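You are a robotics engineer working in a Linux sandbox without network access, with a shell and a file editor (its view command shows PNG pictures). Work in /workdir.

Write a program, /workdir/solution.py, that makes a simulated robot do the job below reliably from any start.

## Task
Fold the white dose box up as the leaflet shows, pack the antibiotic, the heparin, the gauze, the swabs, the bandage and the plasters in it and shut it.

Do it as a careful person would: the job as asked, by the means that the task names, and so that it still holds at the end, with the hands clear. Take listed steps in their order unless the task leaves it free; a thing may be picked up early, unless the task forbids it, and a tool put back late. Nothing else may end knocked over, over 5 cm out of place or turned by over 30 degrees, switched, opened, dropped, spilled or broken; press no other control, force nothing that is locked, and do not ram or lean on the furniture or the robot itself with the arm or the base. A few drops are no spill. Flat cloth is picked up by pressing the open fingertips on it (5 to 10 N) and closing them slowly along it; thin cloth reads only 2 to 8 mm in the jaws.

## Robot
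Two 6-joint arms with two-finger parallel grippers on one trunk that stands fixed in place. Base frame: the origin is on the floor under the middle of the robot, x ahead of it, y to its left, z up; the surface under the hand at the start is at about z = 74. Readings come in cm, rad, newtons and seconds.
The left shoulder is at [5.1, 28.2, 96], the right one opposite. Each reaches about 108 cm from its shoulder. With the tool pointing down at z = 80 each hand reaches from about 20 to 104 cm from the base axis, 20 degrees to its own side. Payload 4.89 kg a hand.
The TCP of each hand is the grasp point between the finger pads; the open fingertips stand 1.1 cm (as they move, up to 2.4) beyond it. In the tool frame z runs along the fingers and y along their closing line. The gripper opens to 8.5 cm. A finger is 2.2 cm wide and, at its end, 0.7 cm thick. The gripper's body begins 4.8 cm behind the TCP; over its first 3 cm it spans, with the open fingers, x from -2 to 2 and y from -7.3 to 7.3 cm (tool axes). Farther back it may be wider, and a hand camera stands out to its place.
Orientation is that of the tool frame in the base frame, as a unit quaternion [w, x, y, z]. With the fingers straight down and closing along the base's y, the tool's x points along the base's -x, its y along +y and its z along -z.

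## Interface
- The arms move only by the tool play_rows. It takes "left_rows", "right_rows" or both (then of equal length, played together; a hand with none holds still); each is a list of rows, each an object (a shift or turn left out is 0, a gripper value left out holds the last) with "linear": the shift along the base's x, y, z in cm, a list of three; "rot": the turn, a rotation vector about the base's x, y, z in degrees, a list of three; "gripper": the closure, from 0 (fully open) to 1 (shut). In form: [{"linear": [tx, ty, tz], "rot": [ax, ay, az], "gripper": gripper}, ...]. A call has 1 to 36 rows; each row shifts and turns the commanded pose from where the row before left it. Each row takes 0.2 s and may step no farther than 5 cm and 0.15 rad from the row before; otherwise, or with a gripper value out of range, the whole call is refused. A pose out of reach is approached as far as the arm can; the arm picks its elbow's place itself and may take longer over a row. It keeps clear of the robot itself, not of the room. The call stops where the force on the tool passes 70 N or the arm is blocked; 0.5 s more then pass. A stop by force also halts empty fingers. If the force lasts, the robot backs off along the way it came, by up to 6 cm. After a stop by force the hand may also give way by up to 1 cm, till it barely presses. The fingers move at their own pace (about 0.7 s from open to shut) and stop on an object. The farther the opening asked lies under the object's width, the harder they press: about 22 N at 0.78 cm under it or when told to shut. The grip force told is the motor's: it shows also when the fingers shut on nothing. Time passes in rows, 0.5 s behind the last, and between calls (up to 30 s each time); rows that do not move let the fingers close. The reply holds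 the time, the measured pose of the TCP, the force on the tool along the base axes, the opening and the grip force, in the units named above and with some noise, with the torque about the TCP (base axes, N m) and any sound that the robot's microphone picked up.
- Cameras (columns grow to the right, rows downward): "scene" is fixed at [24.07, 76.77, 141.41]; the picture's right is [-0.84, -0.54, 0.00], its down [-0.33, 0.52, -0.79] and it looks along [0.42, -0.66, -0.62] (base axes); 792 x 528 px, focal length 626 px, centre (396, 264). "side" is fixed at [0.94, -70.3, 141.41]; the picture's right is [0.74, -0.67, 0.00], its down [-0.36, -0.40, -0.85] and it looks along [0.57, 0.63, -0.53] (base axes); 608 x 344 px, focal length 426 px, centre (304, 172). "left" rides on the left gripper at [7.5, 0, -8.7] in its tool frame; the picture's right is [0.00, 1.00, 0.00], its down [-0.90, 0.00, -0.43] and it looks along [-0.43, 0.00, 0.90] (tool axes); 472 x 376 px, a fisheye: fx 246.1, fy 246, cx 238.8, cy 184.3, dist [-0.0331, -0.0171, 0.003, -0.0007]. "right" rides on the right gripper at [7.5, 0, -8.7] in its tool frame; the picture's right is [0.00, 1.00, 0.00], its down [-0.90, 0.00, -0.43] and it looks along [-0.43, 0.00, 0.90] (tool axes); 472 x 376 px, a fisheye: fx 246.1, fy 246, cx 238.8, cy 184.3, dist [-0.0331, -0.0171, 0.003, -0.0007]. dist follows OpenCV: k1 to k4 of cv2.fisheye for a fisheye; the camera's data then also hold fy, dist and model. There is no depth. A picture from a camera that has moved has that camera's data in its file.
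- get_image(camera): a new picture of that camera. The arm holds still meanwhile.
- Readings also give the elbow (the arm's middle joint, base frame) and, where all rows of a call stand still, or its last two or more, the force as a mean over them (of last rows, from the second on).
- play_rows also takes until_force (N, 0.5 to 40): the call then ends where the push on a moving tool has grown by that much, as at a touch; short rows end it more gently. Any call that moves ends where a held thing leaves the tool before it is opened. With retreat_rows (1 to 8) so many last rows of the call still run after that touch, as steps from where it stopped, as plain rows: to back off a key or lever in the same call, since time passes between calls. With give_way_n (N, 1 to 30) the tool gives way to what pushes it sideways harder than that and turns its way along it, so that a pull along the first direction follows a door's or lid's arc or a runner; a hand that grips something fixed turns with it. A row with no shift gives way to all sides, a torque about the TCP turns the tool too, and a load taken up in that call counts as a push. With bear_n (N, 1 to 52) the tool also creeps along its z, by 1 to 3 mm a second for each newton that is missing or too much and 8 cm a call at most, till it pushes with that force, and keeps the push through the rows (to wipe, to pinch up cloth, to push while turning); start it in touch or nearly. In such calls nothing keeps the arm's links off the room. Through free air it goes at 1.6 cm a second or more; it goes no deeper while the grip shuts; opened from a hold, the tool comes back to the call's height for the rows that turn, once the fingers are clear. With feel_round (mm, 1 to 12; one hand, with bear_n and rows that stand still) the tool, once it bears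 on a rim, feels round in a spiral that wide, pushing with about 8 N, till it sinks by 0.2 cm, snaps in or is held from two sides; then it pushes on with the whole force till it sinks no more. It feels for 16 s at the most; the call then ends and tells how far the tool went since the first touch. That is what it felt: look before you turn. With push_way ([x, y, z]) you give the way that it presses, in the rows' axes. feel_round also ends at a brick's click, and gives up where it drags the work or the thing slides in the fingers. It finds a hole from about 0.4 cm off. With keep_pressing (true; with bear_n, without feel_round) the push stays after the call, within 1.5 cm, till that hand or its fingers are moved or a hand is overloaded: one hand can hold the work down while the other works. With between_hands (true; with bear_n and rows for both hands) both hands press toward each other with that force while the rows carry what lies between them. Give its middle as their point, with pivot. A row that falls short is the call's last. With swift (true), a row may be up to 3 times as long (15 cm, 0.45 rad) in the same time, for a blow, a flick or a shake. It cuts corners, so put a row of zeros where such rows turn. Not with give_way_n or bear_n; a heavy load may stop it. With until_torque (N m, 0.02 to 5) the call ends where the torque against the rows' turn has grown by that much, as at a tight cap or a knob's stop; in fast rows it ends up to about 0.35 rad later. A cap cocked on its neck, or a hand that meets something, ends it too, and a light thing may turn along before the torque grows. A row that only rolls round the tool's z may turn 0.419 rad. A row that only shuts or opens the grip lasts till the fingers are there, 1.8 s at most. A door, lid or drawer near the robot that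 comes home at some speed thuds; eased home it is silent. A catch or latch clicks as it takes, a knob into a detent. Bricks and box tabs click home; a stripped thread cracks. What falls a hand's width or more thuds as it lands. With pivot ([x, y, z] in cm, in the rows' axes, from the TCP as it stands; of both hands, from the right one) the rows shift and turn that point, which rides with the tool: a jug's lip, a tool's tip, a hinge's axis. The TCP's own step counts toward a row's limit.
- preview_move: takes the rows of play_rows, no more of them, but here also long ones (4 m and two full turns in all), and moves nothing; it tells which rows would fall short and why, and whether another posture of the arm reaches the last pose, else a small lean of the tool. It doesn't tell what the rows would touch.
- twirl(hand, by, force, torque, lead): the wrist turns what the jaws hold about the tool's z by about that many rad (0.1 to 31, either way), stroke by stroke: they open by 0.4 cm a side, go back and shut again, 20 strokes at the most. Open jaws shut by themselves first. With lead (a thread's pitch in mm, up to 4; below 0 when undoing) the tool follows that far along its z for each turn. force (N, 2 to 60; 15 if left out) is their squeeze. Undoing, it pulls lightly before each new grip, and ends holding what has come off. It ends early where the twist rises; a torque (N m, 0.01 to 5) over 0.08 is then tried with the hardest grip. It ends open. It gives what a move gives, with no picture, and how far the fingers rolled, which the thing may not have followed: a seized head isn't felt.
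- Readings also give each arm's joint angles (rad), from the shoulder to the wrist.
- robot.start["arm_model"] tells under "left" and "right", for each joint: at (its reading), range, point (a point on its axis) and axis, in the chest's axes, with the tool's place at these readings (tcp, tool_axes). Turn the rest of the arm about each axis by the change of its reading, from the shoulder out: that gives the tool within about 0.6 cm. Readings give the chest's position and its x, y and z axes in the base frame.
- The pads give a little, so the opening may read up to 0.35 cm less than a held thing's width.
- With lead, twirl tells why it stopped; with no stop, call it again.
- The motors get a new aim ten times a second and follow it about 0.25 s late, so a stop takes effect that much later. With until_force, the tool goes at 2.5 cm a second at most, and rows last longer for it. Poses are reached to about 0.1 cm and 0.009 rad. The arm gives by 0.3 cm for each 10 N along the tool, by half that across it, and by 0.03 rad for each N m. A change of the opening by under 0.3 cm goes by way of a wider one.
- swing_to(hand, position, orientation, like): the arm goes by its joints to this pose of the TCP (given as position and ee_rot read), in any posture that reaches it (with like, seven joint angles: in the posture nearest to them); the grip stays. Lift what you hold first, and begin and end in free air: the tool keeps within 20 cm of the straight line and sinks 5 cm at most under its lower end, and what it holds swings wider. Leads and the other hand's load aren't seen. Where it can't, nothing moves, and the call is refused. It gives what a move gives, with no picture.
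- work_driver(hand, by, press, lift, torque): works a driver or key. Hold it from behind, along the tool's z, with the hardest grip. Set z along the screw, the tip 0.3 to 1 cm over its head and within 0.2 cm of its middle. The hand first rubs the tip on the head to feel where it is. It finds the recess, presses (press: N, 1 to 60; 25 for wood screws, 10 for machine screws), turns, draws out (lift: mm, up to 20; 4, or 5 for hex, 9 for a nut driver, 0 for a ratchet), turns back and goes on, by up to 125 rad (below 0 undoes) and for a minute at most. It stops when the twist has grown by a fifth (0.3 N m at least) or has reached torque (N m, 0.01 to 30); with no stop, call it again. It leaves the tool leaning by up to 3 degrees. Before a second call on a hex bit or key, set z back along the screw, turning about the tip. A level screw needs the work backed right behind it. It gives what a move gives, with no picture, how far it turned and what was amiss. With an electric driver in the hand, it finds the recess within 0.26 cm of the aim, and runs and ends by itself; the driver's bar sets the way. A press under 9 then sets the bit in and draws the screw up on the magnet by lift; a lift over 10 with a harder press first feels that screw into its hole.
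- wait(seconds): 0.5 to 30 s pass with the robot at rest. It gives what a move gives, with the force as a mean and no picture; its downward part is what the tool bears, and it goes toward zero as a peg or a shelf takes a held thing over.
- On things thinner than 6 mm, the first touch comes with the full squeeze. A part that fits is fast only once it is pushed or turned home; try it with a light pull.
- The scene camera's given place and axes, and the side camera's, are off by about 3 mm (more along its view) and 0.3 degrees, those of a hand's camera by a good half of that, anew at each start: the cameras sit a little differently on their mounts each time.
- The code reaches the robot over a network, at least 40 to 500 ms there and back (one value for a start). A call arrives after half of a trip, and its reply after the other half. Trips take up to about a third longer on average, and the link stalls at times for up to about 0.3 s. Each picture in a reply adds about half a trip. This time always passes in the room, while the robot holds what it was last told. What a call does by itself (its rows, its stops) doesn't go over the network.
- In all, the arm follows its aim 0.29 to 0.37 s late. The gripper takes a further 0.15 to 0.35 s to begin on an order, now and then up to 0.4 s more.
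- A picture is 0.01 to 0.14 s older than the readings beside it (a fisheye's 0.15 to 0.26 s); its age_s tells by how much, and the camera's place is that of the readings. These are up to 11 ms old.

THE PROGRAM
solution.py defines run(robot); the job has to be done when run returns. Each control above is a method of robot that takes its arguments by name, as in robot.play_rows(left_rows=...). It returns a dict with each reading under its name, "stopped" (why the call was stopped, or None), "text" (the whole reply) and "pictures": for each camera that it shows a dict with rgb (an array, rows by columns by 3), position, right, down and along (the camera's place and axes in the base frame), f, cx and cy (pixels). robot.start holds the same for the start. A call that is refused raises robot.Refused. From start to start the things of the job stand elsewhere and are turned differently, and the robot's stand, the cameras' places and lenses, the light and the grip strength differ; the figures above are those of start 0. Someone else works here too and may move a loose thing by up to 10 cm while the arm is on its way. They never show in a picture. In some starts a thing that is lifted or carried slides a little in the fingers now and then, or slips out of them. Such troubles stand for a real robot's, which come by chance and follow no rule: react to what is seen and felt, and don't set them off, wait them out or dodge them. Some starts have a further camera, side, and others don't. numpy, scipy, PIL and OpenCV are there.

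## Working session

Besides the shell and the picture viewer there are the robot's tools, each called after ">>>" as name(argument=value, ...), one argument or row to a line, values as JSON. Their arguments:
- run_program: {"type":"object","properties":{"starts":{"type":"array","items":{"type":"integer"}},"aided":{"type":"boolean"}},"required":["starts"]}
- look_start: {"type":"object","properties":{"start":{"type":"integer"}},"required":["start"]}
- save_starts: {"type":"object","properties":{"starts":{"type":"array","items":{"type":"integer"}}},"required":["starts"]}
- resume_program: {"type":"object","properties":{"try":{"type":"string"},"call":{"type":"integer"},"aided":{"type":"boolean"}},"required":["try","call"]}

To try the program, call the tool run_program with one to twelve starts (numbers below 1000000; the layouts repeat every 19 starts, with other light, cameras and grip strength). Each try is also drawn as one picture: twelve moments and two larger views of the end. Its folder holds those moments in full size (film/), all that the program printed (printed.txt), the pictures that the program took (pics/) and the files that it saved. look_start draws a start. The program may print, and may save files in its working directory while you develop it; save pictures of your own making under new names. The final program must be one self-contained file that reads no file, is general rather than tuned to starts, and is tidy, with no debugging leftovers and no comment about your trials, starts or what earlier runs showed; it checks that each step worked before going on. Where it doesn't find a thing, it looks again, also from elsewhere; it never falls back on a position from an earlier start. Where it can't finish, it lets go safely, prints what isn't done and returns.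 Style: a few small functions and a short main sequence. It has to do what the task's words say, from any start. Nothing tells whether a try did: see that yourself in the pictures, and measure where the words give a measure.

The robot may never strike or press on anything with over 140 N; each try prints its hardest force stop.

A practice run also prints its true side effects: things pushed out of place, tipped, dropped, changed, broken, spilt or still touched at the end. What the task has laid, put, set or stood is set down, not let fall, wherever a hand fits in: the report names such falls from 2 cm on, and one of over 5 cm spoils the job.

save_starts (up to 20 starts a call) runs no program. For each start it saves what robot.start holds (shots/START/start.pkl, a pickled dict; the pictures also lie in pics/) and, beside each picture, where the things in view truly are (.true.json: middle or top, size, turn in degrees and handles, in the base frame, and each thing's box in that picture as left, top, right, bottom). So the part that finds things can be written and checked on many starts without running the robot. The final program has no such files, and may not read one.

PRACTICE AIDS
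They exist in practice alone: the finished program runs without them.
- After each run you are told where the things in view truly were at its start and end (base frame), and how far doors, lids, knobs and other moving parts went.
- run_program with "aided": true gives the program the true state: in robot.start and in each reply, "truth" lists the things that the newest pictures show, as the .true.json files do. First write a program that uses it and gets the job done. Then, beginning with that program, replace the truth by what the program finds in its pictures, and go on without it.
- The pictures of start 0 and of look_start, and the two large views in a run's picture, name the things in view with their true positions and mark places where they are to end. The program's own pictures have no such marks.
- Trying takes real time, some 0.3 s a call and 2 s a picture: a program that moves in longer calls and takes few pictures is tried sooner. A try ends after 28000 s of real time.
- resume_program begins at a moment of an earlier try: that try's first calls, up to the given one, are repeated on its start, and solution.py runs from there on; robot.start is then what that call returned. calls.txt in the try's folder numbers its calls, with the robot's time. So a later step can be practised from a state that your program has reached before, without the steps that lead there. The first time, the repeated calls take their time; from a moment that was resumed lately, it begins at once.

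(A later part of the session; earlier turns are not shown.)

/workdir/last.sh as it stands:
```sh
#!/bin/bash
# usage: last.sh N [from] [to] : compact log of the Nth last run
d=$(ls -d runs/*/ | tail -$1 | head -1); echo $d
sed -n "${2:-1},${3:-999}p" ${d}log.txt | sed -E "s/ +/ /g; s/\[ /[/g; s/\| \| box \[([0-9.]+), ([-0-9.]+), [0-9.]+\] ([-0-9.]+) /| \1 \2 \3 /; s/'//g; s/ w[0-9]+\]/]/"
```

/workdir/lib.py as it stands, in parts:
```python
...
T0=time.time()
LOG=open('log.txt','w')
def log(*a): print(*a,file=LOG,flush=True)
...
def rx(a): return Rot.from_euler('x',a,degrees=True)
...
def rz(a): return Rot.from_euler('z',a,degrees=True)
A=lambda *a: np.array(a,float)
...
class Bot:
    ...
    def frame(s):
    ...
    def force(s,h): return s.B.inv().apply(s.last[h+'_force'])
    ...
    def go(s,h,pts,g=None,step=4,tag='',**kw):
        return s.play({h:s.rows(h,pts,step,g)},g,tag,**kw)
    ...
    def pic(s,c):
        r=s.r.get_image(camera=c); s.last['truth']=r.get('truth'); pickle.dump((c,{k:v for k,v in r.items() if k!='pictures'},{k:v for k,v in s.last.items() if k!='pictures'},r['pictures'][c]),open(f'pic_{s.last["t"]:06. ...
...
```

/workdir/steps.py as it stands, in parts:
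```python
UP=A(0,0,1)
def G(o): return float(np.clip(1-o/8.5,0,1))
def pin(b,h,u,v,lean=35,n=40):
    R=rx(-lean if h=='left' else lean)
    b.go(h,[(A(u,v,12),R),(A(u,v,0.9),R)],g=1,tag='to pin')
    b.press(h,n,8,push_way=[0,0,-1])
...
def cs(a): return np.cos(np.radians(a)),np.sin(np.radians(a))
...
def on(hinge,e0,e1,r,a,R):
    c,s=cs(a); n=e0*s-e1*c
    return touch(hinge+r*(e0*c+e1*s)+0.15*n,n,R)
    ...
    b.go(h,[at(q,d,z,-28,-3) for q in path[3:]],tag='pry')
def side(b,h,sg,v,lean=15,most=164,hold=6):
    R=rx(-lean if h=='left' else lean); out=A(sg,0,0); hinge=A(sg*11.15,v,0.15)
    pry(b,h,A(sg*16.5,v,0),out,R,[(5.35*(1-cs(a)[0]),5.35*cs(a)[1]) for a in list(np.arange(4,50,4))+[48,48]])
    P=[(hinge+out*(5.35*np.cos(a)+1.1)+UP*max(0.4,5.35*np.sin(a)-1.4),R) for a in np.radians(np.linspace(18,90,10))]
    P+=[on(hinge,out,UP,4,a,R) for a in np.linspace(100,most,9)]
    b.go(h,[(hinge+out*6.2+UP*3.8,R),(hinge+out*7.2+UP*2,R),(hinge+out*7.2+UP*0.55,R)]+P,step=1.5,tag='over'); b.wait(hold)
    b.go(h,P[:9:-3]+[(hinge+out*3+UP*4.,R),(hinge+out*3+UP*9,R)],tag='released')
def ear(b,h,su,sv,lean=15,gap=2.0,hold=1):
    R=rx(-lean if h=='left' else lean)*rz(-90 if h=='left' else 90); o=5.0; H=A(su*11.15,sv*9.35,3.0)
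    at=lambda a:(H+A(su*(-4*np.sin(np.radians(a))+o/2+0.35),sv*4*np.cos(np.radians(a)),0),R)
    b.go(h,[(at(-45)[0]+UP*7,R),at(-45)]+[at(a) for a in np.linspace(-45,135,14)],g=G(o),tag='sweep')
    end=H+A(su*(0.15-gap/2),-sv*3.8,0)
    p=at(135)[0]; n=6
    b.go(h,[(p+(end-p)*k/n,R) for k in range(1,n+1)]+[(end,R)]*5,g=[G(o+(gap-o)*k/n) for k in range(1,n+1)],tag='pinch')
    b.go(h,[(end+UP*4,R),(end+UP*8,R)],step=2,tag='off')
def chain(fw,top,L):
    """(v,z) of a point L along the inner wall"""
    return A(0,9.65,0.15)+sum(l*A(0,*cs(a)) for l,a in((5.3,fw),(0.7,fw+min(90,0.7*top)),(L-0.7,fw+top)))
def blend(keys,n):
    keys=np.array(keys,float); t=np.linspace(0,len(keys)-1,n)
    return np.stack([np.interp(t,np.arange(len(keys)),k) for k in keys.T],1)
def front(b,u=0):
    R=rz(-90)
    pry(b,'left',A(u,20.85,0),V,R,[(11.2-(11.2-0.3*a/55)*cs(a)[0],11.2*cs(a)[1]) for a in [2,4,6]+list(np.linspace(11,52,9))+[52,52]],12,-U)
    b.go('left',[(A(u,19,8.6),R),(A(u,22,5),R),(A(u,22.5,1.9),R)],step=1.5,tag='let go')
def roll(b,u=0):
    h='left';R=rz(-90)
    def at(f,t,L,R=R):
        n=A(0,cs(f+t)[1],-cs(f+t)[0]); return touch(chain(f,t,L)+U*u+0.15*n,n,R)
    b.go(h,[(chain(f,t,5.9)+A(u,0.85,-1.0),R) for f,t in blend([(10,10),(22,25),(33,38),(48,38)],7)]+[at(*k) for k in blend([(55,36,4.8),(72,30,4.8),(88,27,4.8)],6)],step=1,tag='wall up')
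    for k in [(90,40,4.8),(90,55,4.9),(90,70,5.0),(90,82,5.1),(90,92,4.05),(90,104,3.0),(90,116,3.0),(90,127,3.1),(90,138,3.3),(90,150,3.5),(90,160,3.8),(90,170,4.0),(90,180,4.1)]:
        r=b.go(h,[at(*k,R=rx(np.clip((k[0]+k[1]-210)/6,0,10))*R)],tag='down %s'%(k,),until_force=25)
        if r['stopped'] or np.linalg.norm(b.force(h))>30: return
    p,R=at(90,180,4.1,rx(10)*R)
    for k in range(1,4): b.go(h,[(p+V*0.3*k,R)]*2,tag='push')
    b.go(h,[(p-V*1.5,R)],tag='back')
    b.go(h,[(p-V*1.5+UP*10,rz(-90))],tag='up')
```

>>> run_program(
  starts=[0],
  aided=true,
)

```text
start 0: the program ran to its end; ended at 132 s after 59 calls; force stops 1, the hardest at 70 N; side effects: dose box is still touched; picture: runs/018_start0/film.png
truly, at the start (base frame, cm): white dose box middle [63.8, 9.6, 74.1], turned 163.0 degrees; antibiotic middle [55.8, 41.5, 75.1], turned 90.0 degrees; white dose box inside top [63.8, 9.4, 74.3], turned 163.0 degrees; heparin middle [88.8, 38.4, 75.0], turned -105.0 degrees; gauze middle [65.1, 38.9, 75.0], turned -122.0 degrees; swabs middle [77.2, -33.1, 75.1], turned 83.0 degrees; bandage middle [56.0, -33.6, 75.2], turned -12.0 degrees; plasters middle [64.1, -50.2, 74.9], turned -92.0 degrees; white dose box right front ear middle [54.3, 25.4, 74.1], turned to -0.0 degrees (shut 90.0, open 0.0); white dose box wall top middle [68.4, 24.2, 74.1], turned to -0.0 degrees (shut 90.0, open 0.0); white dose box front wall middle [67.5, 21.3, 74.1], turned to -0.0 degrees (shut 90.0, open 0.0); white dose box inner wall middle [69.3, 27.0, 74.1], turned to -0.0 degrees (shut 90.0, open 0.0); white dose box lid middle [56.6, -13.5, 74.1], turned to 0.0 degrees (shut 90.0, open 0.0); white dose box lid flap middle [53.2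, -24.3, 74.1], turned to 0.0 degrees (shut 90.0, open 0.0); white dose box right lid wing middle [44.3, -10.0, 74.1], turned to 0.0 degrees (shut 90.0, open 0.0); white dose box right side middle [50.7, 13.7, 74.1], turned to 0.0 degrees (shut 90.0, open 0.0)
truly, at the end (base frame, cm): white dose box middle [64.3, 7.0, 74.1], turned 149.0 degrees; antibiotic middle [55.8, 41.5, 75.1], turned 90.0 degrees; white dose box inside top [64.2, 6.9, 74.3], turned 149.0 degrees; heparin middle [88.8, 38.4, 75.0], turned -105.0 degrees; gauze middle [65.1, 38.9, 75.0], turned -122.0 degrees; swabs middle [77.2, -33.1, 75.1], turned 83.0 degrees; bandage middle [56.0, -33.6, 75.2], turned -12.0 degrees; plasters middle [64.1, -50.2, 74.9], turned -92.0 degrees; white dose box back wall middle [58.0, -3.6, 74.1], turned to 0.0 degrees (shut 90.0, open 0.0); white dose box left side middle [74.3, 1.1, 76.8], turned to 80.9 degrees (shut 90.0, open 0.0); white dose box right side middle [54.8, 12.7, 76.8], turned to 90.5 degrees (shut 90.0, open 0.0); white dose box right front ear middle [62.1, 19.3, 76.8], turned to 88.0 degrees (shut 90.0, open 0.0); white dose box left back ear middle [69.5, -9.8, 76.5], turned to -30.1 degrees (shut 90.0, open 0.0); white dose box right back ear middle [47.5, 3.2, 76.8], turned to -29.6 degrees (shut 90.0, open 0.0); white dose box front wall middle [70.6, 17.6, 74.5], turned to 7.5 degrees (shut 90.0, open 0.0); white dose box left front ear middle [77.9, 11.8, 77.1], turned to 54.1 degrees (shut 90.0, open 0.0)
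truly, parts that move: white dose box right front ear turns from 90 (shut) to 0 (open) degrees: -0 at the start, -57.7 to 159.9 on the way, 88 at the end; white dose box wall top turns from 90 (shut) to 0 (open) degrees: -0 at the start, -0 to 28.2 on the way, 8.8 at the end; white dose box front wall turns from 90 (shut) to 0 (open) degrees: -0 at the start, -0 to 29.4 on the way, 7.5 at the end; white dose box inner wall turns from 90 (shut) to 0 (open) degrees: -0 at the start, -0.7 to 12.6 on the way, -0.7 at the end; white dose box lid turns from 90 (shut) to 0 (open) degrees: 0 at the start, -0.4 to 0 on the way, -0.4 at the end; white dose box lid flap turns from 90 (shut) to 0 (open) degrees: 0 at the start, 0 to 0 on the way, 0 at the end; white dose box right lid wing turns from 90 (shut) to 0 (open) degrees: 0 at the start, 0 to 0 on the way, 0 at the end; white dose box right side turns from 90 (shut) to 0 (open) degrees: 0 at the start, 0 to 154.5 on the way, 90.5 at the end
```

```bash
cd /workdir; ./last.sh 1 | cut -c1-260 | sed -E 's/o0.0. \|//' | grep -v -E "\] (z|above|beside|edge|to pin|press|lift) "
```

```text
runs/018_start0/
[18.9] pry l:[15.69 6.1 4.14] F[9.2 1.1 2.7]  63.8 9.6 163.0 0 {ls: 48.8}
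[24.5] over l:[8.9 5.65 2.61] F[8.3 2.1 18.2]  63.8 9.6 163.0 0 {lfe: -21.7, ls: 145.5, lbe: -21.7}
[31.2] wait l:[8.55 5.61 1.99] F[1.8 2.6 7.9] o0.02 r:[0.21 -4.95 0.39] F[-7. -3.8 42.6] o0.0 | 63.8 9.6 163.0 0 {lfe: -60.3, ls: 155.4, lbe: -60.3}
[33.2] released l:[14.23 6.11 9.14] F[-0.7 0.5 0.4]  63.8 9.6 163.0 0 {lfe: -30.6, ls: 90.6, lbe: -30.5}
[47.2] pry l:[-15.38 6.1 4.05] F[-11.1 2.2 7.1]  64.1 9.5 162.0 0 {rs: 48.4, ls: 90.6, lbe: -30.5}
[53.0] over l:[-8.67 5.65 2.35] F[-14. 2.5 19.7]  64.1 9.5 162.0 0 {rfe: -25.1, rs: 146.8, rbe: -25.0, ls: 90.6, lbe: -30.5}
[59.6] wait l:[-8.42 5.63 1.92] F[-3.1 2.5 8.7] o0.02 r:[0.47 -4.93 0.41] F[-0.3 -1.7 43.8] o0.0 | 64.2 9.5 162.0 0 {rfe: -57.7, rs: 154.5, rbe: -57.6, ls: 90.6, lbe: -30.5}
[61.7] released l:[-14.05 6.05 9.15] F[-0.2 -0.4 0.2]  64.2 9.5 162.0 0 {rfe: -29.7, rs: 90.4, ls: 90.6, lbe: -30.5, rbe: -29.7}
[68.1] sweep l:[-11.15 6.62 2.94] F[0.4 0.5 0.7] o4.99 | 64.2 9.5 162.0 0 {rfe: 145.5, rs: 88.4, ls: 90.5, lbe: -30.5, rbe: -29.7, wt: 0.8}
[71.1] pinch l:[-10.32 5.62 2.97] F[-2.6 0.9 -1. ] o2.05 | 64.2 9.5 162.0 0 {rfe: 159.9, rs: 90.6, ls: 90.5, lbe: -30.5, rbe: -29.7, wt: 0.8}
[72.8] off l:[-10.33 5.56 10.91] F[0.1 -0.2 0.3] o1.94 | 64.2 9.5 162.0 0 {rfe: 88.3, rs: 90.7, ls: 90.5, lbe: -30.5, rbe: -29.7}
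[78.2] sweep l:[11.3 7.7 2.81] F[4. 26.2 -5.7] o5.11 | 64.7 8.2 154.0 1 {lfe: 94.0, bw: 1.1, ls: 92.1, wt: 0.8, rs: 90.7, lbe: -30.5}
[81.3] pinch l:[10.8 6.69 2.98] F[12.4 27.9 -1.1] o2.21 | 65.0 7.8 149.0 0 {lfe: 94.0, bw: 0.8, wt: 0.8, ls: 92.0, rs: 90.7, lbe: -30.5}
[82.5] off l:[10.45 5.79 5.54] F[1.6 0.5 -1. ] o2.0 | stops so far: 1, the hardest at 70 N stopped in row 4 (right hand): the force on the tool passed its limit at 70 N (the readings are from after the stop); the c | box [65.0, 8.1, 74.1] 149.0 0 {lfe: 54.2, f
[101.8] pry l:[-0.69 16.22 8.17] F[0.2 2.3 0.3] o0.0 | stops so far: 1, the hardest at 70 N | box [64.3, 6.9, 74.1] 149.0 0 {iw: 12.6, wt: 28.2, fw: 29.4, ls: 80.8, rs: 90.5, rfe: 88.0, lfe: 69.5}
[104.9] let go l:[0. 22.39 1.84] F[-0.2 -0.2 0.6] o0.0 | stops so far: 1, the hardest at 70 N | box [64.3, 7.0, 74.1] 149.0 0 {iw: -0.7, wt: 8.7, fw: 7.4, ls: 80.9, rs: 90.5, lbe: -30.2, rbe: -29.7}
[110.1] wall up l:[-0.03 9.03 9.85] F[0.2 0.2 -0.1] o0.0 | stops so far: 1, the hardest at 70 N | box [64.3, 7.0, 74.1] 149.0 0 {fw: 7.4, ls: 80.9, rs: 90.5, wt: 8.7, rfe: 88.0, lfe: 54.1, iw: -0.7}
[111.5] down (90, 40, 4.8) l:[-0.17 7.78 9.25] F[-0.5 -0.4 0.3] o0.0 | stops so far: 1, the hardest at 70 N | box [64.3, 7.0, 74.1] 149.0 0 {fw: 7.4, rfe: 88.0, ls: 80.9, rs: 90.5, wt: 8.7, lfe: 54.1, iw: -0.7}
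[112.8] down (90, 55, 4.9) l:[-0.22 6.85 8.48] F[0. 0.1 -0.1] o0.0 | stops so far: 1, the hardest at 70 N | box [64.3, 7.0, 74.1] 149.0 0 {fw: 7.4, rfe: 88.0, wt: 8.7, ls: 80.9, rs: 90.5, lfe: 54.1, iw: -0.7}
[114.2] down (90, 70, 5.0) l:[-0.12 6.13 7.45] F[-0.5 0.2 -0.1] o0.0 | stops so far: 1, the hardest at 70 N | box [64.3, 7.0, 74.1] 149.0 0 {fw: 7.4, rfe: 88.0, wt: 8.7, lfe: 54.1, ls: 80.9, rs: 90.5, iw: -0.7}
[115.5] down (90, 82, 5.1) l:[-0.1 5.13 6.53] F[-0.7 -0.5 0. ] o0.0 | stops so far: 1, the hardest at 70 N | box [64.3, 7.0, 74.1] 149.0 0 {fw: 7.4, rfe: 88.0, lfe: 54.1, wt: 8.7, ls: 80.9, rs: 90.5, iw: -0.7}
[116.7] down (90, 92, 4.05) l:[-0.11 5.35 5.71] F[-0.1 0. 0.5] o0.0 | stops so far: 1, the hardest at 70 N | box [64.3, 7.0, 74.1] 149.0 0 {fw: 7.4, rfe: 88.0, wt: 8.7, lfe: 54.1, ls: 80.9, rs: 90.5, iw: -0.7}
[117.8] down (90, 104, 3.0) l:[-0.07 5.66 5.2 ] F[1.4 0. 0.1] o0.0 | stops so far: 1, the hardest at 70 N | box [64.3, 7.0, 74.1] 149.0 0 {fw: 7.4, rfe: 88.0, wt: 8.7, lfe: 54.1, ls: 80.9, rs: 90.5, iw: -0.7}
[118.9] down (90, 116, 3.0) l:[-0.06 5.66 4.66] F[-0.2 -0.3 0. ] o0.0 | stops so far: 1, the hardest at 70 N | box [64.3, 7.0, 74.1] 149.0 0 {fw: 7.4, rfe: 88.0, wt: 8.7, lfe: 54.1, ls: 80.9, rs: 90.5, iw: -0.7}
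[120.0] down (90, 127, 3.1) l:[-0.03 5.74 4.16] F[0.1 -0.3 -0.4] o0.0 | stops so far: 1, the hardest at 70 N | box [64.3, 7.0, 74.1] 149.0 0 {fw: 7.4, rfe: 88.0, wt: 8.7, lfe: 54.1, iw: -0.7, ls: 80.9, rs: 90.5}
[121.0] down (90, 138, 3.3) l:[0.02 5.87 3.59] F[-0.3 0.3 -0.1] o0.0 | stops so far: 1, the hardest at 70 N | box [64.3, 7.0, 74.1] 149.0 0 {fw: 7.4, rfe: 88.0, wt: 8.7, lfe: 54.1, iw: -0.7, ls: 80.9, rs: 90.5}
[122.1] down (90, 150, 3.5) l:[-0.02 6.23 3.03] F[-0.1 0.5 1.2] o0.0 | stops so far: 1, the hardest at 70 N | box [64.3, 7.0, 74.1] 149.0 0 {fw: 7.4, rfe: 88.0, wt: 8.7, lfe: 54.1, iw: -0.7, ls: 80.9, rs: 90.5}
[123.1] down (90, 160, 3.8) l:[-0.01 6.6 2.47] F[0.3 -0.3 -0.8] o0.0 | stops so far: 1, the hardest at 70 N | box [64.3, 7.0, 74.1] 149.0 0 {fw: 7.4, wt: 8.7, rfe: 88.0, lfe: 54.1, iw: -0.7, ls: 80.9, rs: 90.5}
[124.2] down (90, 170, 4.0) l:[-0.01 7.02 2. ] F[-0.7 0.8 0.5] o0.0 | stops so far: 1, the hardest at 70 N | box [64.3, 7.0, 74.1] 149.0 0 {fw: 7.4, wt: 8.7, rfe: 88.0, lfe: 54.1, iw: -0.7, ls: 80.9, rs: 90.5}
[125.2] down (90, 180, 4.1) l:[0.04 7.63 1.82] F[-0.8 -0.1 -0.3] o0.0 | stops so far: 1, the hardest at 70 N | box [64.3, 7.0, 74.1] 149.0 0 {fw: 7.4, wt: 8.7, rfe: 88.0, lfe: 54.1, iw: -0.7, ls: 80.9, rs: 90.5}
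[126.4] push l:[0.04 7.86 1.84] F[-0.5 -0.2 0.2] o0.0 | stops so far: 1, the hardest at 70 N | box [64.3, 7.0, 74.1] 149.0 0 {fw: 7.4, wt: 8.7, rfe: 88.0, lfe: 54.1, iw: -0.7, ls: 80.9, rs: 90.5}
[127.7] push l:[0.08 8.17 1.75] F[-0. -0.6 -0.2] o0.0 | stops so far: 1, the hardest at 70 N | box [64.3, 7.0, 74.1] 149.0 0 {fw: 7.4, wt: 8.7, rfe: 88.0, lfe: 54.1, iw: -0.7, ls: 80.9, rs: 90.5}
[128.9] push l:[-0.01 8.42 1.74] F[1.1 -0.9 -0.5] o0.0 | stops so far: 1, the hardest at 70 N | box [64.3, 7.0, 74.1] 149.0 0 {fw: 7.4, wt: 8.7, rfe: 88.0, iw: -0.7, lfe: 54.1, ls: 80.9, rs: 90.5}
[129.9] back l:[0.08 6.2 1.86] F[-0.2 0.3 -0.2] o0.0 | stops so far: 1, the hardest at 70 N | box [64.3, 7.0, 74.1] 149.0 0 {fw: 7.4, rfe: 88.0, wt: 8.8, lfe: 54.1, iw: -0.7, ls: 80.9, rs: 90.5}
[131.4] up l:[-0.12 5.89 11.89] F[0.5 0.4 0.7] o0.0 | stops so far: 1, the hardest at 70 N | box [64.3, 7.0, 74.1] 149.0 0 {ls: 80.9, rs: 90.5, rfe: 88.0, lbe: -30.1, rbe: -29.6, fw: 7.5, lfe: 54.1}
```

```bash
cd /workdir
sed -i 's/most=164,hold=6/most=148,hold=6/' steps.py
cat > exp.py <<'E'
def run(robot):
    b=Bot(robot); h='left';u=0
    def at(f,t,L,lam):
        R=rx(lam)*rz(-90);n=A(0,cs(f+t)[1],-cs(f+t)[0]); p=chain(f,t,L)+U*u-0.05*n
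        x=R.apply(-U)
        return (p+1.1*x*np.clip(n@x/0.15,-1,1),R)
    def edge(f,t,lam,ov=1.2):
        R=rx(lam)*rz(-90)
        return (chain(f,t,5.9)+U*u+R.apply([-(0.9+0.15*cs(f+t-lam)[1]),0,-ov]),R)
    b.go(h,[(edge(10,10,10)[0]+V,edge(10,10,10)[1])],tag='near')
    for f,t,l in blend([(10,10,10),(20,27,20),(28,45,30),(32,68,33),(34,90,34)],9): b.go(h,[edge(f,t,l)],step=1,tag='curl %d %d'%(f,t))
    for k in [(38,100,4.7,34),(47,100,4.7,34),(56,98,4.7,34),(65,96,4.7,34),(74,95,4.7,34),(82,96,4.7,34),(85,104,4.7,34),(87,114,4.9,34),(88,126,4.1,34),(89,138,3.2,30),(90,150,3.5,26),(90,160,3.8,22),(90,170,4.0,18),(90,180,4.1,15)]:
        r=b.go(h,[at(*k)],tag='down %s'%(k,),until_force=25)
        if r['stopped'] or np.linalg.norm(b.force(h))>30: return
    p,R=at(90,180,4.1,15)
    for k in range(1,4): b.go(h,[(p+V*0.3*k,R)]*2,tag='push')
    b.go(h,[(p-V*1.5,R)],tag='back')
    b.go(h,[(p-V*1.5+UP*10,rz(-90))],tag='up')
    b.pic('left');b.pic('scene')
E
python3 - <<'E'
exec(open('/workdir/lib.py').read().replace("open('log.txt','w')","None")); exec(open('/workdir/steps.py').read())
R=rx(34)*rz(-90); print(R.apply(-U),R.apply(UP))
E
cat lib.py steps.py exp.py > solution.py
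```

```text
[-0.    0.83  0.56] [ 0.   -0.56  0.83]
```

>>> resume_program(
  try="016_start0",
  call=32,
  aided=true,
)

```text
start 0: the program ran to its end; ended at 125 s after 19 calls; force stops 0; side effects: dose box is still touched; dose box inner is still touched; picture: runs/019_start0/film.png
truly, at the start (base frame, cm): white dose box middle [63.8, 9.6, 74.1], turned 163.0 degrees; antibiotic middle [55.8, 41.5, 75.1], turned 90.0 degrees; white dose box inside top [63.8, 9.4, 74.3], turned 163.0 degrees; heparin middle [88.8, 38.4, 75.0], turned -105.0 degrees; gauze middle [65.1, 38.9, 75.0], turned -122.0 degrees; swabs middle [77.2, -33.1, 75.1], turned 83.0 degrees; bandage middle [56.0, -33.6, 75.2], turned -12.0 degrees; plasters middle [64.1, -50.2, 74.9], turned -92.0 degrees; white dose box right front ear middle [54.3, 25.4, 74.1], turned to -0.0 degrees (shut 90.0, open 0.0); white dose box wall top middle [68.4, 24.2, 74.1], turned to -0.0 degrees (shut 90.0, open 0.0); white dose box front wall middle [67.5, 21.3, 74.1], turned to -0.0 degrees (shut 90.0, open 0.0); white dose box inner wall middle [69.3, 27.0, 74.1], turned to -0.0 degrees (shut 90.0, open 0.0); white dose box lid middle [56.6, -13.5, 74.1], turned to 0.0 degrees (shut 90.0, open 0.0); white dose box lid flap middle [53.2, -24.3, 74.1], turned to 0.0 degrees (shut 90.0, open 0.0); white dose box right lid wing middle [44.3, -10.0, 74.1], turned to 0.0 degrees (shut 90.0, open 0.0); white dose box right side middle [50.7, 13.7, 74.1], turned to 0.0 degrees (shut 90.0, open 0.0)
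truly, at the end (base frame, cm): white dose box middle [64.1, 9.5, 74.1], turned 162.0 degrees; antibiotic middle [55.8, 41.5, 75.1], turned 90.0 degrees; white dose box inside top [64.1, 9.3, 74.3], turned 162.0 degrees; heparin middle [88.8, 38.4, 75.0], turned -105.0 degrees; gauze middle [65.1, 38.9, 75.0], turned -122.0 degrees; swabs middle [77.2, -33.1, 75.1], turned 83.0 degrees; bandage middle [56.0, -33.6, 75.2], turned -12.0 degrees; plasters middle [64.1, -50.2, 74.9], turned -92.0 degrees; white dose box inner wall middle [66.4, 16.7, 79.3], turned to 12.7 degrees (shut 90.0, open 0.0); white dose box wall top middle [67.3, 19.5, 79.4], turned to 92.6 degrees (shut 90.0, open 0.0); white dose box back wall middle [60.4, -2.2, 74.2], turned to 0.3 degrees (shut 90.0, open 0.0); white dose box front wall middle [67.2, 19.3, 76.8], turned to 77.3 degrees (shut 90.0, open 0.0); white dose box left front ear middle [74.6, 15.4, 76.8], turned to 101.1 degrees (shut 90.0, open 0.0); white dose box right front ear middle [59.0, 20.6, 76.8], turned to 96.2 degrees (shut 90.0, open 0.0); white dose box left side middle [74.7, 6.1, 76.8], turned to 90.9 degrees (shut 90.0, open 0.0); white dose box right back ear middle [49.8, 1.2, 76.8], turned to -0.3 degrees (shut 90.0, open 0.0)
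truly, parts that move: white dose box right front ear turns from 90 (shut) to 0 (open) degrees: -0 at the start, -0 to 122.2 on the way, 96.2 at the end; white dose box wall top turns from 90 (shut) to 0 (open) degrees: -0 at the start, -0 to 94.4 on the way, 92.6 at the end; white dose box front wall turns from 90 (shut) to 0 (open) degrees: -0 at the start, -0 to 77.6 on the way, 77.3 at the end; white dose box inner wall turns from 90 (shut) to 0 (open) degrees: -0 at the start, -0.3 to 14 on the way, 12.7 at the end; white dose box lid turns from 90 (shut) to 0 (open) degrees: 0 at the start, 0 to 0 on the way, 0 at the end; white dose box lid flap turns from 90 (shut) to 0 (open) degrees: 0 at the start, 0 to 0 on the way, 0 at the end; white dose box right lid wing turns from 90 (shut) to 0 (open) degrees: 0 at the start, 0 to 0 on the way, 0 at the end; white dose box right side turns from 90 (shut) to 0 (open) degrees: 0 at the start, 0 to 81.1 on the way, 81.1 at the end
```

```bash
cd /workdir; ./last.sh 1 | cut -c1-240 | sed -E 's/o0.0. \|//; s/64.1 9.5 162.0 0//'
```

```text
runs/019_start0/
[101.9] near l:[-0.1 22.52 2.15] F[0. 0.6 0.2]   {wt: 10.3, fw: 9.5, ls: 80.6, rs: 81.1, rfe: 72.3}
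[102.9] curl 10 10 l:[-0.06 21.63 2.1 ] F[0. 2.8 0.6]   {wt: 10.3, fw: 9.5, ls: 80.6, rs: 81.1, rfe: 72.3}
[104.2] curl 15 18 l:[0.02 21.02 3.94] F[-1.8 3.6 0.7]   {iw: 2.1, wt: 14.3, fw: 15.9, ls: 80.6, rs: 81.1, lfe: 71.7}
[105.4] curl 20 27 l:[-0.01 20.08 5.63] F[-0.3 4.9 1.1]   {iw: 5.4, wt: 19.5, fw: 21.3, ls: 80.6, rs: 81.1, lfe: 71.7}
[106.7] curl 24 36 l:[0.01 19.03 6.97] F[0.4 3.6 1.1]   {iw: 7.4, wt: 22.8, fw: 27.4, ls: 80.6, lfe: 71.7, rfe: 72.3}
[108.0] curl 28 45 l:[0. 17.89 7.92] F[0.9 5.7 2.6]   {iw: 10.5, wt: 27.7, fw: 31.1, lfe: 71.7, rfe: 72.3, ls: 80.6}
[109.2] curl 30 56 l:[-0. 16.49 8.4 ] F[1.7 3.9 2.8]   {iw: 13.3, wt: 39.2, fw: 31.5, rfe: 72.3, lfe: 71.7, ls: 80.6}
[110.5] curl 32 68 l:[0. 15.04 8.56] F[-0.1 3.7 1.6]   {iw: 13.3, wt: 52.0, fw: 32.6, rfe: 72.3, lfe: 71.7, ls: 80.6}
[111.7] curl 33 79 l:[-0. 13.81 8.43] F[0.1 3.4 1.9]   {iw: 13.3, wt: 63.4, fw: 33.5, rfe: 72.4, lfe: 71.8, ls: 80.4}
[112.9] curl 34 90 l:[0.01 12.66 8. ] F[0.5 3.1 0.1]   {iw: 12.6, wt: 75.5, fw: 34.2, rfe: 72.6, lfe: 71.9, ls: 80.2}
[114.2] down (38, 100, 4.7, 34) l:[-0.01 11.66 7.54] F[-1.9 3. 1.9]   {iw: 11.5, wt: 86.8, fw: 36.1, rfe: 73.0, lfe: 72.4, ls: 79.6}
[115.5] down (47, 100, 4.7, 34) l:[0.03 10.68 7.62] F[0.5 3.3 0.9]   {iw: 11.0, wt: 90.1, fw: 41.1, rfe: 74.2, lfe: 73.6, ls: 78.3}
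[116.7] down (56, 98, 4.7, 34) l:[0.05 9.58 7.66] F[0.2 3.1 2. ]   {iw: 9.9, wt: 91.3, fw: 48.6, lfe: 82.8, rfe: 82.4, ls: 78.2}
[117.9] down (65, 96, 4.7, 34) l:[0.12 8.55 7.58] F[-1.1 1.8 1.9]   {iw: 9.0, wt: 91.3, fw: 56.0, lfe: 92.6, rfe: 92.0, ls: 78.2}
[119.2] down (74, 95, 4.7, 34) l:[0.12 7.6 7.26] F[0.6 1.4 4.1]   {iw: 8.9, wt: 91.0, fw: 64.5, lfe: 105.1, rfe: 104.5, ls: 79.6}
[120.4] down (82, 96, 4.7, 34) l:[0.12 6.77 6.79] F[3.1 1.2 6.7]   {iw: 8.9, wt: 90.9, fw: 72.3, lfe: 117.1, rfe: 116.4, ls: 82.8}
[121.6] down (85, 104, 4.7, 34) l:[0.09 6.38 6.11] F[0.9 -1.6 8.2]   {iw: 10.4, wt: 94.4, fw: 75.3, lfe: 119.7, rfe: 118.6, ls: 90.0}
[122.9] down (87, 114, 4.9, 34) l:[0.1 6.2 5.87] F[-0.7 0.6 25.5]   {iw: 14.0, wt: 91.8, fw: 77.6, lfe: 123.3, rfe: 122.2, ls: 92.0}
[124.5] down (88, 126, 4.1, 34) l:[0.07 6.22 5.95] F[-0.5 2.2 4.3]  stopped in row 1 (left hand): F | box [64.1, 9.5, 74.1] 162.0 0 {iw: 12.9, wt: 92.5, fw: 77.3, lfe: 105.3, rfe: 99.3, ls: 91.0}
```

```bash
cd /workdir
sed -n 19,24p runs/013_start0/calls.txt
python3 - <<'E'
s=open('steps.py').read()
a=s.index('def ear('); z=s.index('def chain(')
s=s[:a]+'''def ear(b,h,su,sv,lean=15,most=118):
    R=rx(-lean if h=='left' else lean)
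    at=lambda a:on(A(su*11.4,sv*9.35,np.interp(a,(-35,100),(2.0,2.8))),V*sv,-U*su,4,a,R)
    P=[at(a) for a in np.linspace(-35,most,13)]
    b.go(h,[(P[0][0]+UP*7,R)]+P+P[-1:]*4,g=1,tag='sweep')
    P=[at(a) for a in np.linspace(most,40,6)]
    b.go(h,P+[(P[-1][0]+UP*6,R)],tag='off')
'''+s[z:]
s=s.replace("min(90,0.7*top)","min(90,max(0.7*top,top-12))")
a=s.index('def roll(')
s=s[:a]+'''def roll(b,u=0):
    h='left'
    def at(f,t,L,lam):
        R=rx(lam)*rz(-90);n=A(0,cs(f+t)[1],-cs(f+t)[0]); p=chain(f,t,L)+U*u-0.05*n
        x=R.apply(-U)
        return (p+1.1*x*np.clip(n@x/0.15,-1,1),R)
    def edge(f,t,lam,ov=2.5):
        R=rx(lam)*rz(-90)
        return (chain(f,t,5.9)+U*u+R.apply([-(0.9+0.15*cs(f+t-lam)[1]),0,-ov]),R)
    p,R=edge(10,10,10)
    b.go(h,[(p+V*1.2,R)]+[edge(*k) for k in blend([(10,10,10),(20,27,20),(28,45,30),(32,68,33),(34,90,34)],9)]+[at(36,97,3.4,34)]*3,step=1.5,tag='curl')
    for keys in([(50,90,3.4,34),(65,85,3.4,34)],[(77,82,3.4,34),(88,80,3.4,34)],[(88,84,3.4,34),(88,86,3.4,34)],[(88,88,3.4,34),(88,90,3.4,34)]):
        b.go(h,[at(*k) for k in keys],tag='up %s'%(keys[-1],))
    for k in [(89,96,3.6,34),(89,104,4.2,34),(89,114,4.9,34),(89,125,4.1,34),(90,138,3.3,30),(90,150,3.5,26),(90,160,3.8,22),(90,170,4.0,18),(90,180,4.1,15)]:
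        r=b.go(h,[at(*k)],tag='down %s'%(k,),until_force=25)
        if r['stopped'] or np.linalg.norm(b.force(h))>35: return
    p,R=at(90,180,4.1,15)
    for k in range(1,4): b.go(h,[(p+V*0.3*k,R)]*2,tag='push')
    b.go(h,[(p-V*1.5,R)],tag='back')
    b.go(h,[(p-V*1.5+UP*10,rz(-90))],tag='up')
'''
open('steps.py','w').write(s)
E
cat > exp.py <<'E'
def run(robot):
    b=Bot(robot)
    ear(b,'left',-1,1); ear(b,'left',1,1); b.frame()
    front(b); roll(b)
    b.pic('left');b.pic('scene')
E
cat lib.py steps.py exp.py > solution.py
```

```text
19 62.3 s wait
20 64.3 s play_rows
21 69.5 s play_rows
22 71.9 s play_rows
23 78.3 s play_rows
24 80.8 s play_rows
```

>>> resume_program(
  try="013_start0",
  call=20,
  aided=true,
)

```text
start 0: the program ran to its end; ended at 113 s after 22 calls; force stops 0; side effects: dose box is still touched; dose box inner is still touched; picture: runs/020_start0/film.png
truly, at the start (base frame, cm): white dose box middle [63.8, 9.6, 74.1], turned 163.0 degrees; antibiotic middle [55.8, 41.5, 75.1], turned 90.0 degrees; white dose box inside top [63.8, 9.4, 74.3], turned 163.0 degrees; heparin middle [88.8, 38.4, 75.0], turned -105.0 degrees; gauze middle [65.1, 38.9, 75.0], turned -122.0 degrees; swabs middle [77.2, -33.1, 75.1], turned 83.0 degrees; bandage middle [56.0, -33.6, 75.2], turned -12.0 degrees; plasters middle [64.1, -50.2, 74.9], turned -92.0 degrees; white dose box right front ear middle [54.3, 25.4, 74.1], turned to -0.0 degrees (shut 90.0, open 0.0); white dose box wall top middle [68.4, 24.2, 74.1], turned to -0.0 degrees (shut 90.0, open 0.0); white dose box front wall middle [67.5, 21.3, 74.1], turned to -0.0 degrees (shut 90.0, open 0.0); white dose box inner wall middle [69.3, 27.0, 74.1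], turned to -0.0 degrees (shut 90.0, open 0.0); white dose box lid middle [56.6, -13.5, 74.1], turned to 0.0 degrees (shut 90.0, open 0.0); white dose box lid flap middle [53.2, -24.3, 74.1], turned to 0.0 degrees (shut 90.0, open 0.0); white dose box right lid wing middle [44.3, -10.0, 74.1], turned to 0.0 degrees (shut 90.0, open 0.0); white dose box right side middle [50.7, 13.7, 74.1], turned to 0.0 degrees (shut 90.0, open 0.0)
truly, at the end (base frame, cm): white dose box middle [64.1, 9.5, 74.1], turned 162.0 degrees; antibiotic middle [55.8, 41.5, 75.1], turned 90.0 degrees; white dose box inside top [64.1, 9.4, 74.3], turned 162.0 degrees; heparin middle [88.8, 38.4, 75.0], turned -105.0 degrees; gauze middle [65.1, 38.9, 75.0], turned -122.0 degrees; swabs middle [77.2, -33.1, 75.1], turned 83.0 degrees; bandage middle [56.0, -33.6, 75.2], turned -12.0 degrees; plasters middle [64.1, -50.2, 74.9], turned -92.0 degrees; white dose box inner wall middle [66.3, 16.3, 79.3], turned to 9.5 degrees (shut 90.0, open 0.0); white dose box wall top middle [67.2, 19.1, 79.4], turned to 92.5 degrees (shut 90.0, open 0.0); white dose box back wall middle [60.4, -2.2, 74.1], turned to 0.3 degrees (shut 90.0, open 0.0); white dose box front wall middle [67.1, 19.1, 76.8], turned to 81.4 degrees (shut 90.0, open 0.0); white dose box right front ear middle [58.3, 19.6, 76.7], turned to 120.0 degrees (shut 90.0, open 0.0); white dose box left front ear middle [74.7, 14.1, 76.7], turned to 127.6 degrees (shut 90.0, open 0.0); white dose box left back ear middle [71.0, -5.5, 76.8], turned to -0.4 degrees (shut 90.0, open 0.0); white dose box left side middle [74.7, 6.2, 76.8], turned to 91.9 degrees (shut 90.0, open 0.0)
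truly, parts that move: white dose box right front ear turns from 90 (shut) to 0 (open) degrees: -0 at the start, -12.7 to 124 on the way, 120 at the end; white dose box wall top turns from 90 (shut) to 0 (open) degrees: -0 at the start, -0 to 92.7 on the way, 92.5 at the end; white dose box front wall turns from 90 (shut) to 0 (open) degrees: -0 at the start, -0 to 81.4 on the way, 81.4 at the end; white dose box inner wall turns from 90 (shut) to 0 (open) degrees: -0 at the start, -0.5 to 14 on the way, 9.5 at the end; white dose box lid turns from 90 (shut) to 0 (open) degrees: 0 at the start, -0.2 to 0 on the way, -0.2 at the end; white dose box lid flap turns from 90 (shut) to 0 (open) degrees: 0 at the start, 0 to 0 on the way, 0 at the end; white dose box right lid wing turns from 90 (shut) to 0 (open) degrees: 0 at the start, 0 to 0 on the way, 0 at the end; white dose box right side turns from 90 (shut) to 0 (open) degrees: 0 at the start, 0 to 140.8 on the way, 75.5 at the end
```

```bash
cd /workdir; ./last.sh 1 | cut -c1-240 | sed -E 's/o0.0. \|//; s/64.1 9.5 162.0 0//' | grep -v -E "\] (z|above|beside|edge|to pin|press|lift) "
```

```text
runs/020_start0/
[69.1] sweep l:[-6.78 8.34 2.64] F[0.1 1.4 0.5]  64.1 9.6 162.0 0 {rfe: 116.9, rs: 84.5, ls: 82.8}
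[71.5] off l:[-10.19 13.15 8.2 ] F[0.6 0.8 0.4]  64.1 9.6 162.0 0 {rfe: 61.6, ls: 82.8, rs: 79.6}
[77.4] sweep l:[6.57 8.41 2.77] F[-1.2 0.5 0.9]  64.1 9.6 162.0 0 {lfe: 115.0, ls: 85.2}
[79.8] off l:[9.95 13.06 8.33] F[-0.2 0.3 0.1]  64.1 9.6 162.0 0 {lfe: 60.4, ls: 80.5, rs: 79.6}
[96.4] pry l:[-0.92 16.97 8.38] F[-1.7 3.3 2. ]   {iw: 14.0, wt: 29.9, fw: 31.3, rfe: 63.8, ls: 75.3}
[99.5] let go l:[-0.22 22.58 1.85] F[-0.1 0.9 0.2]   {wt: 10.0, fw: 9.0, ls: 75.0, rs: 75.5}
[103.9] curl l:[-0.28 12.81 6.55] F[1.7 4.8 2.2]   {iw: 10.8, wt: 90.5, fw: 27.9, rfe: 64.8, lfe: 65.0, ls: 75.2}
[105.1] up (65, 85, 3.4, 34) l:[-0.2 10.08 7.45] F[-1. 2.9 3. ]   {iw: 8.8, wt: 90.5, fw: 49.2, rfe: 84.0, lfe: 84.5, ls: 74.7}
[106.3] up (88, 80, 3.4, 34) l:[-0.15 7.63 7.07] F[-1.4 2.9 3.8]   {iw: 8.3, wt: 87.5, fw: 71.1, rfe: 112.5, lfe: 113.2, ls: 77.6}
[107.6] up (88, 86, 3.4, 34) l:[-0.14 7.32 6.93] F[-4. -0.4 9.2]   {iw: 8.3, wt: 87.4, fw: 73.7, rfe: 116.7, lfe: 117.4, ls: 78.9}
[108.8] up (88, 90, 3.4, 34) l:[-0.14 7.27 6.88] F[-0.9 -1.2 11.5]   {iw: 8.3, wt: 87.6, fw: 74.2, rfe: 117.7, lfe: 118.4, ls: 79.4}
[109.8] down (89, 96, 3.6, 34) l:[-0.13 6.91 6.63] F[-1.4 -4.2 16.5]   {iw: 8.6, wt: 87.8, fw: 77.7, rfe: 124.0, lfe: 124.8, ls: 82.2}
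[111.0] down (89, 104, 4.2, 34) l:[-0.17 6.56 5.91] F[1.2 -1.5 13.5]   {iw: 9.3, wt: 92.7, fw: 81.1, rfe: 120.7, lfe: 127.4, ls: 91.8}
[112.2] down (89, 114, 4.9, 34) l:[-0.17 6.52 5.91] F[-7.1 12.9 32.8]   {iw: 9.5, wt: 92.7, fw: 81.3, rfe: 120.9, lfe: 127.5, ls: 91.9}
```

```bash
cd /workdir
python3 - <<'E'
s=open('steps.py').read()
a=s.index('def ear('); z=s.index('def chain(')
s=s[:a]+'''def ear(b,h,su,sv,lean=15,gap=1.9):
    R=rx(-lean if h=='left' else lean)*rz(-90 if h=='left' else 90); o=5.0; H=A(su*11.15,sv*9.35,0)
    at=lambda a:(H+A(su*(-4*cs(a)[1]+o/2+0.35),sv*4*cs(a)[0],np.interp(a,(-45,100),(2.0,3.0))),R)
    end=H+A(su*(0.15-gap/2),-sv*3.8,3)
    p=at(135)[0]; n=6
    b.go(h,[(at(-45)[0]+UP*8,R),at(-45)]+[at(a) for a in np.linspace(-45,135,14)],g=G(o),tag='sweep')
    b.go(h,[(p+(end-p)*k/n,R) for k in range(1,n+1)]+[(end,R)]*5,g=[G(o+(gap-o)*k/n) for k in range(1,n+1)],tag='pinch')
    b.go(h,[(end+UP*4,R),(end+UP*8,R)],step=2,tag='off')
'''+s[z:]
s=s.replace('most=148,hold=6','most=152,hold=6')
a=s.index('def roll(')
s=s[:a]+'''def at(f,t,L,lam,u=0):
    R=rx(lam)*rz(-90);n=A(0,cs(f+t)[1],-cs(f+t)[0]); p=chain(f,t,L)+U*u-0.05*n
    x=R.apply(-U)
    return (p+1.1*x*np.clip(n@x/0.15,-1,1),R)
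def curl(b,u=0):
    def edge(f,t,lam,ov=1.2):
        R=rx(lam)*rz(-90)
        return (chain(f,t,5.9)+U*u+R.apply([-(0.9+0.15*cs(f+t-lam)[1]),0,-ov]),R)
    p,R=edge(10,10,10)
    b.go('left',[(p+V*1.2,R)]+[edge(*k) for k in blend([(10,10,10),(20,27,20),(28,45,30),(32,68,33),(34,90,34)],9)]+[at(36,100,4.7,34)]*5,step=1.5,tag='curl')
def roll(b,u=0):
    h='left'
    for keys in([(36,80,4.2,28),(36,60,3.0,15),(38,58,1.5,10)],[(50,68,1.4,10),(65,70,1.4,10)],[(77,70,1.4,10),(88,70,1.4,10)],[(88,80,1.4,10),(88,90,1.4,10)]):
        b.go(h,[at(*k) for k in keys],step=1,tag='up %s'%(keys[-1],))
    for k in [(89,91,2.8,10),(89,93,4.2,10),(89,98,4.9,10),(89,108,3.6,10),(89,117,3.4,10),(89,127,3.4,10),(90,138,3.4,12),(90,150,3.5,14),(90,160,3.8,15),(90,170,4.0,15),(90,180,4.1,15)]:
        r=b.go(h,[at(*k)],tag='down %s'%(k,),until_force=25)
        if r['stopped'] or np.linalg.norm(b.force(h))>35: return
    p,R=at(90,180,4.1,15)
    for k in range(1,4): b.go(h,[(p+V*0.3*k,R)]*2,tag='push')
    b.go(h,[(p-V*1.5,R)],tag='back')
    b.go(h,[(p-V*1.5+UP*10,rz(-90))],tag='up')
'''
open('steps.py','w').write(s)
E
cat > exp.py <<'E'
def run(robot):
    b=Bot(robot)
    pin(b,'right',0,-5,n=45)
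    side(b,'left',1,6); b.frame()
    side(b,'left',-1,6); b.frame()
    ear(b,'left',-1,1); ear(b,'left',1,1); b.frame()
    front(b); curl(b); roll(b)
    b.pic('left');b.pic('scene')
E
cat lib.py steps.py exp.py > solution.py
```

```text
(no output)
```

>>> run_program(
  starts=[0],
  aided=true,
)

```text
start 0: the program ran to its end; ended at 136 s after 60 calls; force stops 0; side effects: dose box is still touched; picture: runs/021_start0/film.png
truly, at the start (base frame, cm): white dose box middle [63.8, 9.6, 74.1], turned 163.0 degrees; antibiotic middle [55.8, 41.5, 75.1], turned 90.0 degrees; white dose box inside top [63.8, 9.4, 74.3], turned 163.0 degrees; heparin middle [88.8, 38.4, 75.0], turned -105.0 degrees; gauze middle [65.1, 38.9, 75.0], turned -122.0 degrees; swabs middle [77.2, -33.1, 75.1], turned 83.0 degrees; bandage middle [56.0, -33.6, 75.2], turned -12.0 degrees; plasters middle [64.1, -50.2, 74.9], turned -92.0 degrees; white dose box right front ear middle [54.3, 25.4, 74.1], turned to -0.0 degrees (shut 90.0, open 0.0); white dose box wall top middle [68.4, 24.2, 74.1], turned to -0.0 degrees (shut 90.0, open 0.0); white dose box front wall middle [67.5, 21.3, 74.1], turned to -0.0 degrees (shut 90.0, open 0.0); white dose box inner wall middle [69.3, 27.0, 74.1], turned to -0.0 degrees (shut 90.0, open 0.0); white dose box lid middle [56.6, -13.5, 74.1], turned to 0.0 degrees (shut 90.0, open 0.0); white dose box lid flap middle [53.2, -24.3, 74.1], turned to 0.0 degrees (shut 90.0, open 0.0); white dose box right lid wing middle [44.3, -10.0, 74.1], turned to 0.0 degrees (shut 90.0, open 0.0); white dose box right side middle [50.7, 13.7, 74.1], turned to 0.0 degrees (shut 90.0, open 0.0)
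truly, at the end (base frame, cm): white dose box middle [64.1, 9.5, 74.1], turned 162.0 degrees; antibiotic middle [55.8, 41.5, 75.1], turned 90.0 degrees; white dose box inside top [64.1, 9.4, 74.3], turned 162.0 degrees; heparin middle [88.8, 38.4, 75.0], turned -105.0 degrees; gauze middle [65.1, 38.9, 75.0], turned -122.0 degrees; swabs middle [77.2, -33.1, 75.1], turned 83.0 degrees; bandage middle [56.0, -33.6, 75.2], turned -12.0 degrees; plasters middle [64.1, -50.2, 74.9], turned -92.0 degrees; white dose box back wall middle [60.4, -2.2, 74.2], turned to 0.3 degrees (shut 90.0, open 0.0); white dose box left back ear middle [71.5, -5.7, 76.7], turned to -4.2 degrees (shut 90.0, open 0.0); white dose box left side middle [75.0, 6.1, 76.8], turned to 83.6 degrees (shut 90.0, open 0.0); white dose box inner wall middle [69.0, 25.0, 78.1], turned to 0.4 degrees (shut 90.0, open 0.0); white dose box left front ear middle [75.1, 15.9, 77.1], turned to 88.3 degrees (shut 90.0, open 0.0); white dose box front wall middle [67.8, 21.2, 74.6], turned to 10.6 degrees (shut 90.0, open 0.0); white dose box right back ear middle [47.2, 2.0, 74.2], turned to 0.3 degrees (shut 90.0, open 0.0); white dose box right side middle [50.9, 13.7, 74.2], turned to 0.4 degrees (shut 90.0, open 0.0)
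truly, parts that move: white dose box right front ear turns from 90 (shut) to 0 (open) degrees: -0 at the start, -0 to -0 on the way, -0 at the end; white dose box wall top turns from 90 (shut) to 0 (open) degrees: -0 at the start, -0 to 100 on the way, 53.9 at the end; white dose box front wall turns from 90 (shut) to 0 (open) degrees: -0 at the start, -0 to 29.8 on the way, 10.6 at the end; white dose box inner wall turns from 90 (shut) to 0 (open) degrees: -0 at the start, -0.4 to 13.7 on the way, 0.4 at the end; white dose box lid turns from 90 (shut) to 0 (open) degrees: 0 at the start, -0.2 to 0 on the way, -0.2 at the end; white dose box lid flap turns from 90 (shut) to 0 (open) degrees: 0 at the start, 0 to 0 on the way, 0 at the end; white dose box right lid wing turns from 90 (shut) to 0 (open) degrees: 0 at the start, 0 to 0 on the way, 0 at the end; white dose box right side turns from 90 (shut) to 0 (open) degrees: 0 at the start, 0 to 7.9 on the way, 0.4 at the end
```

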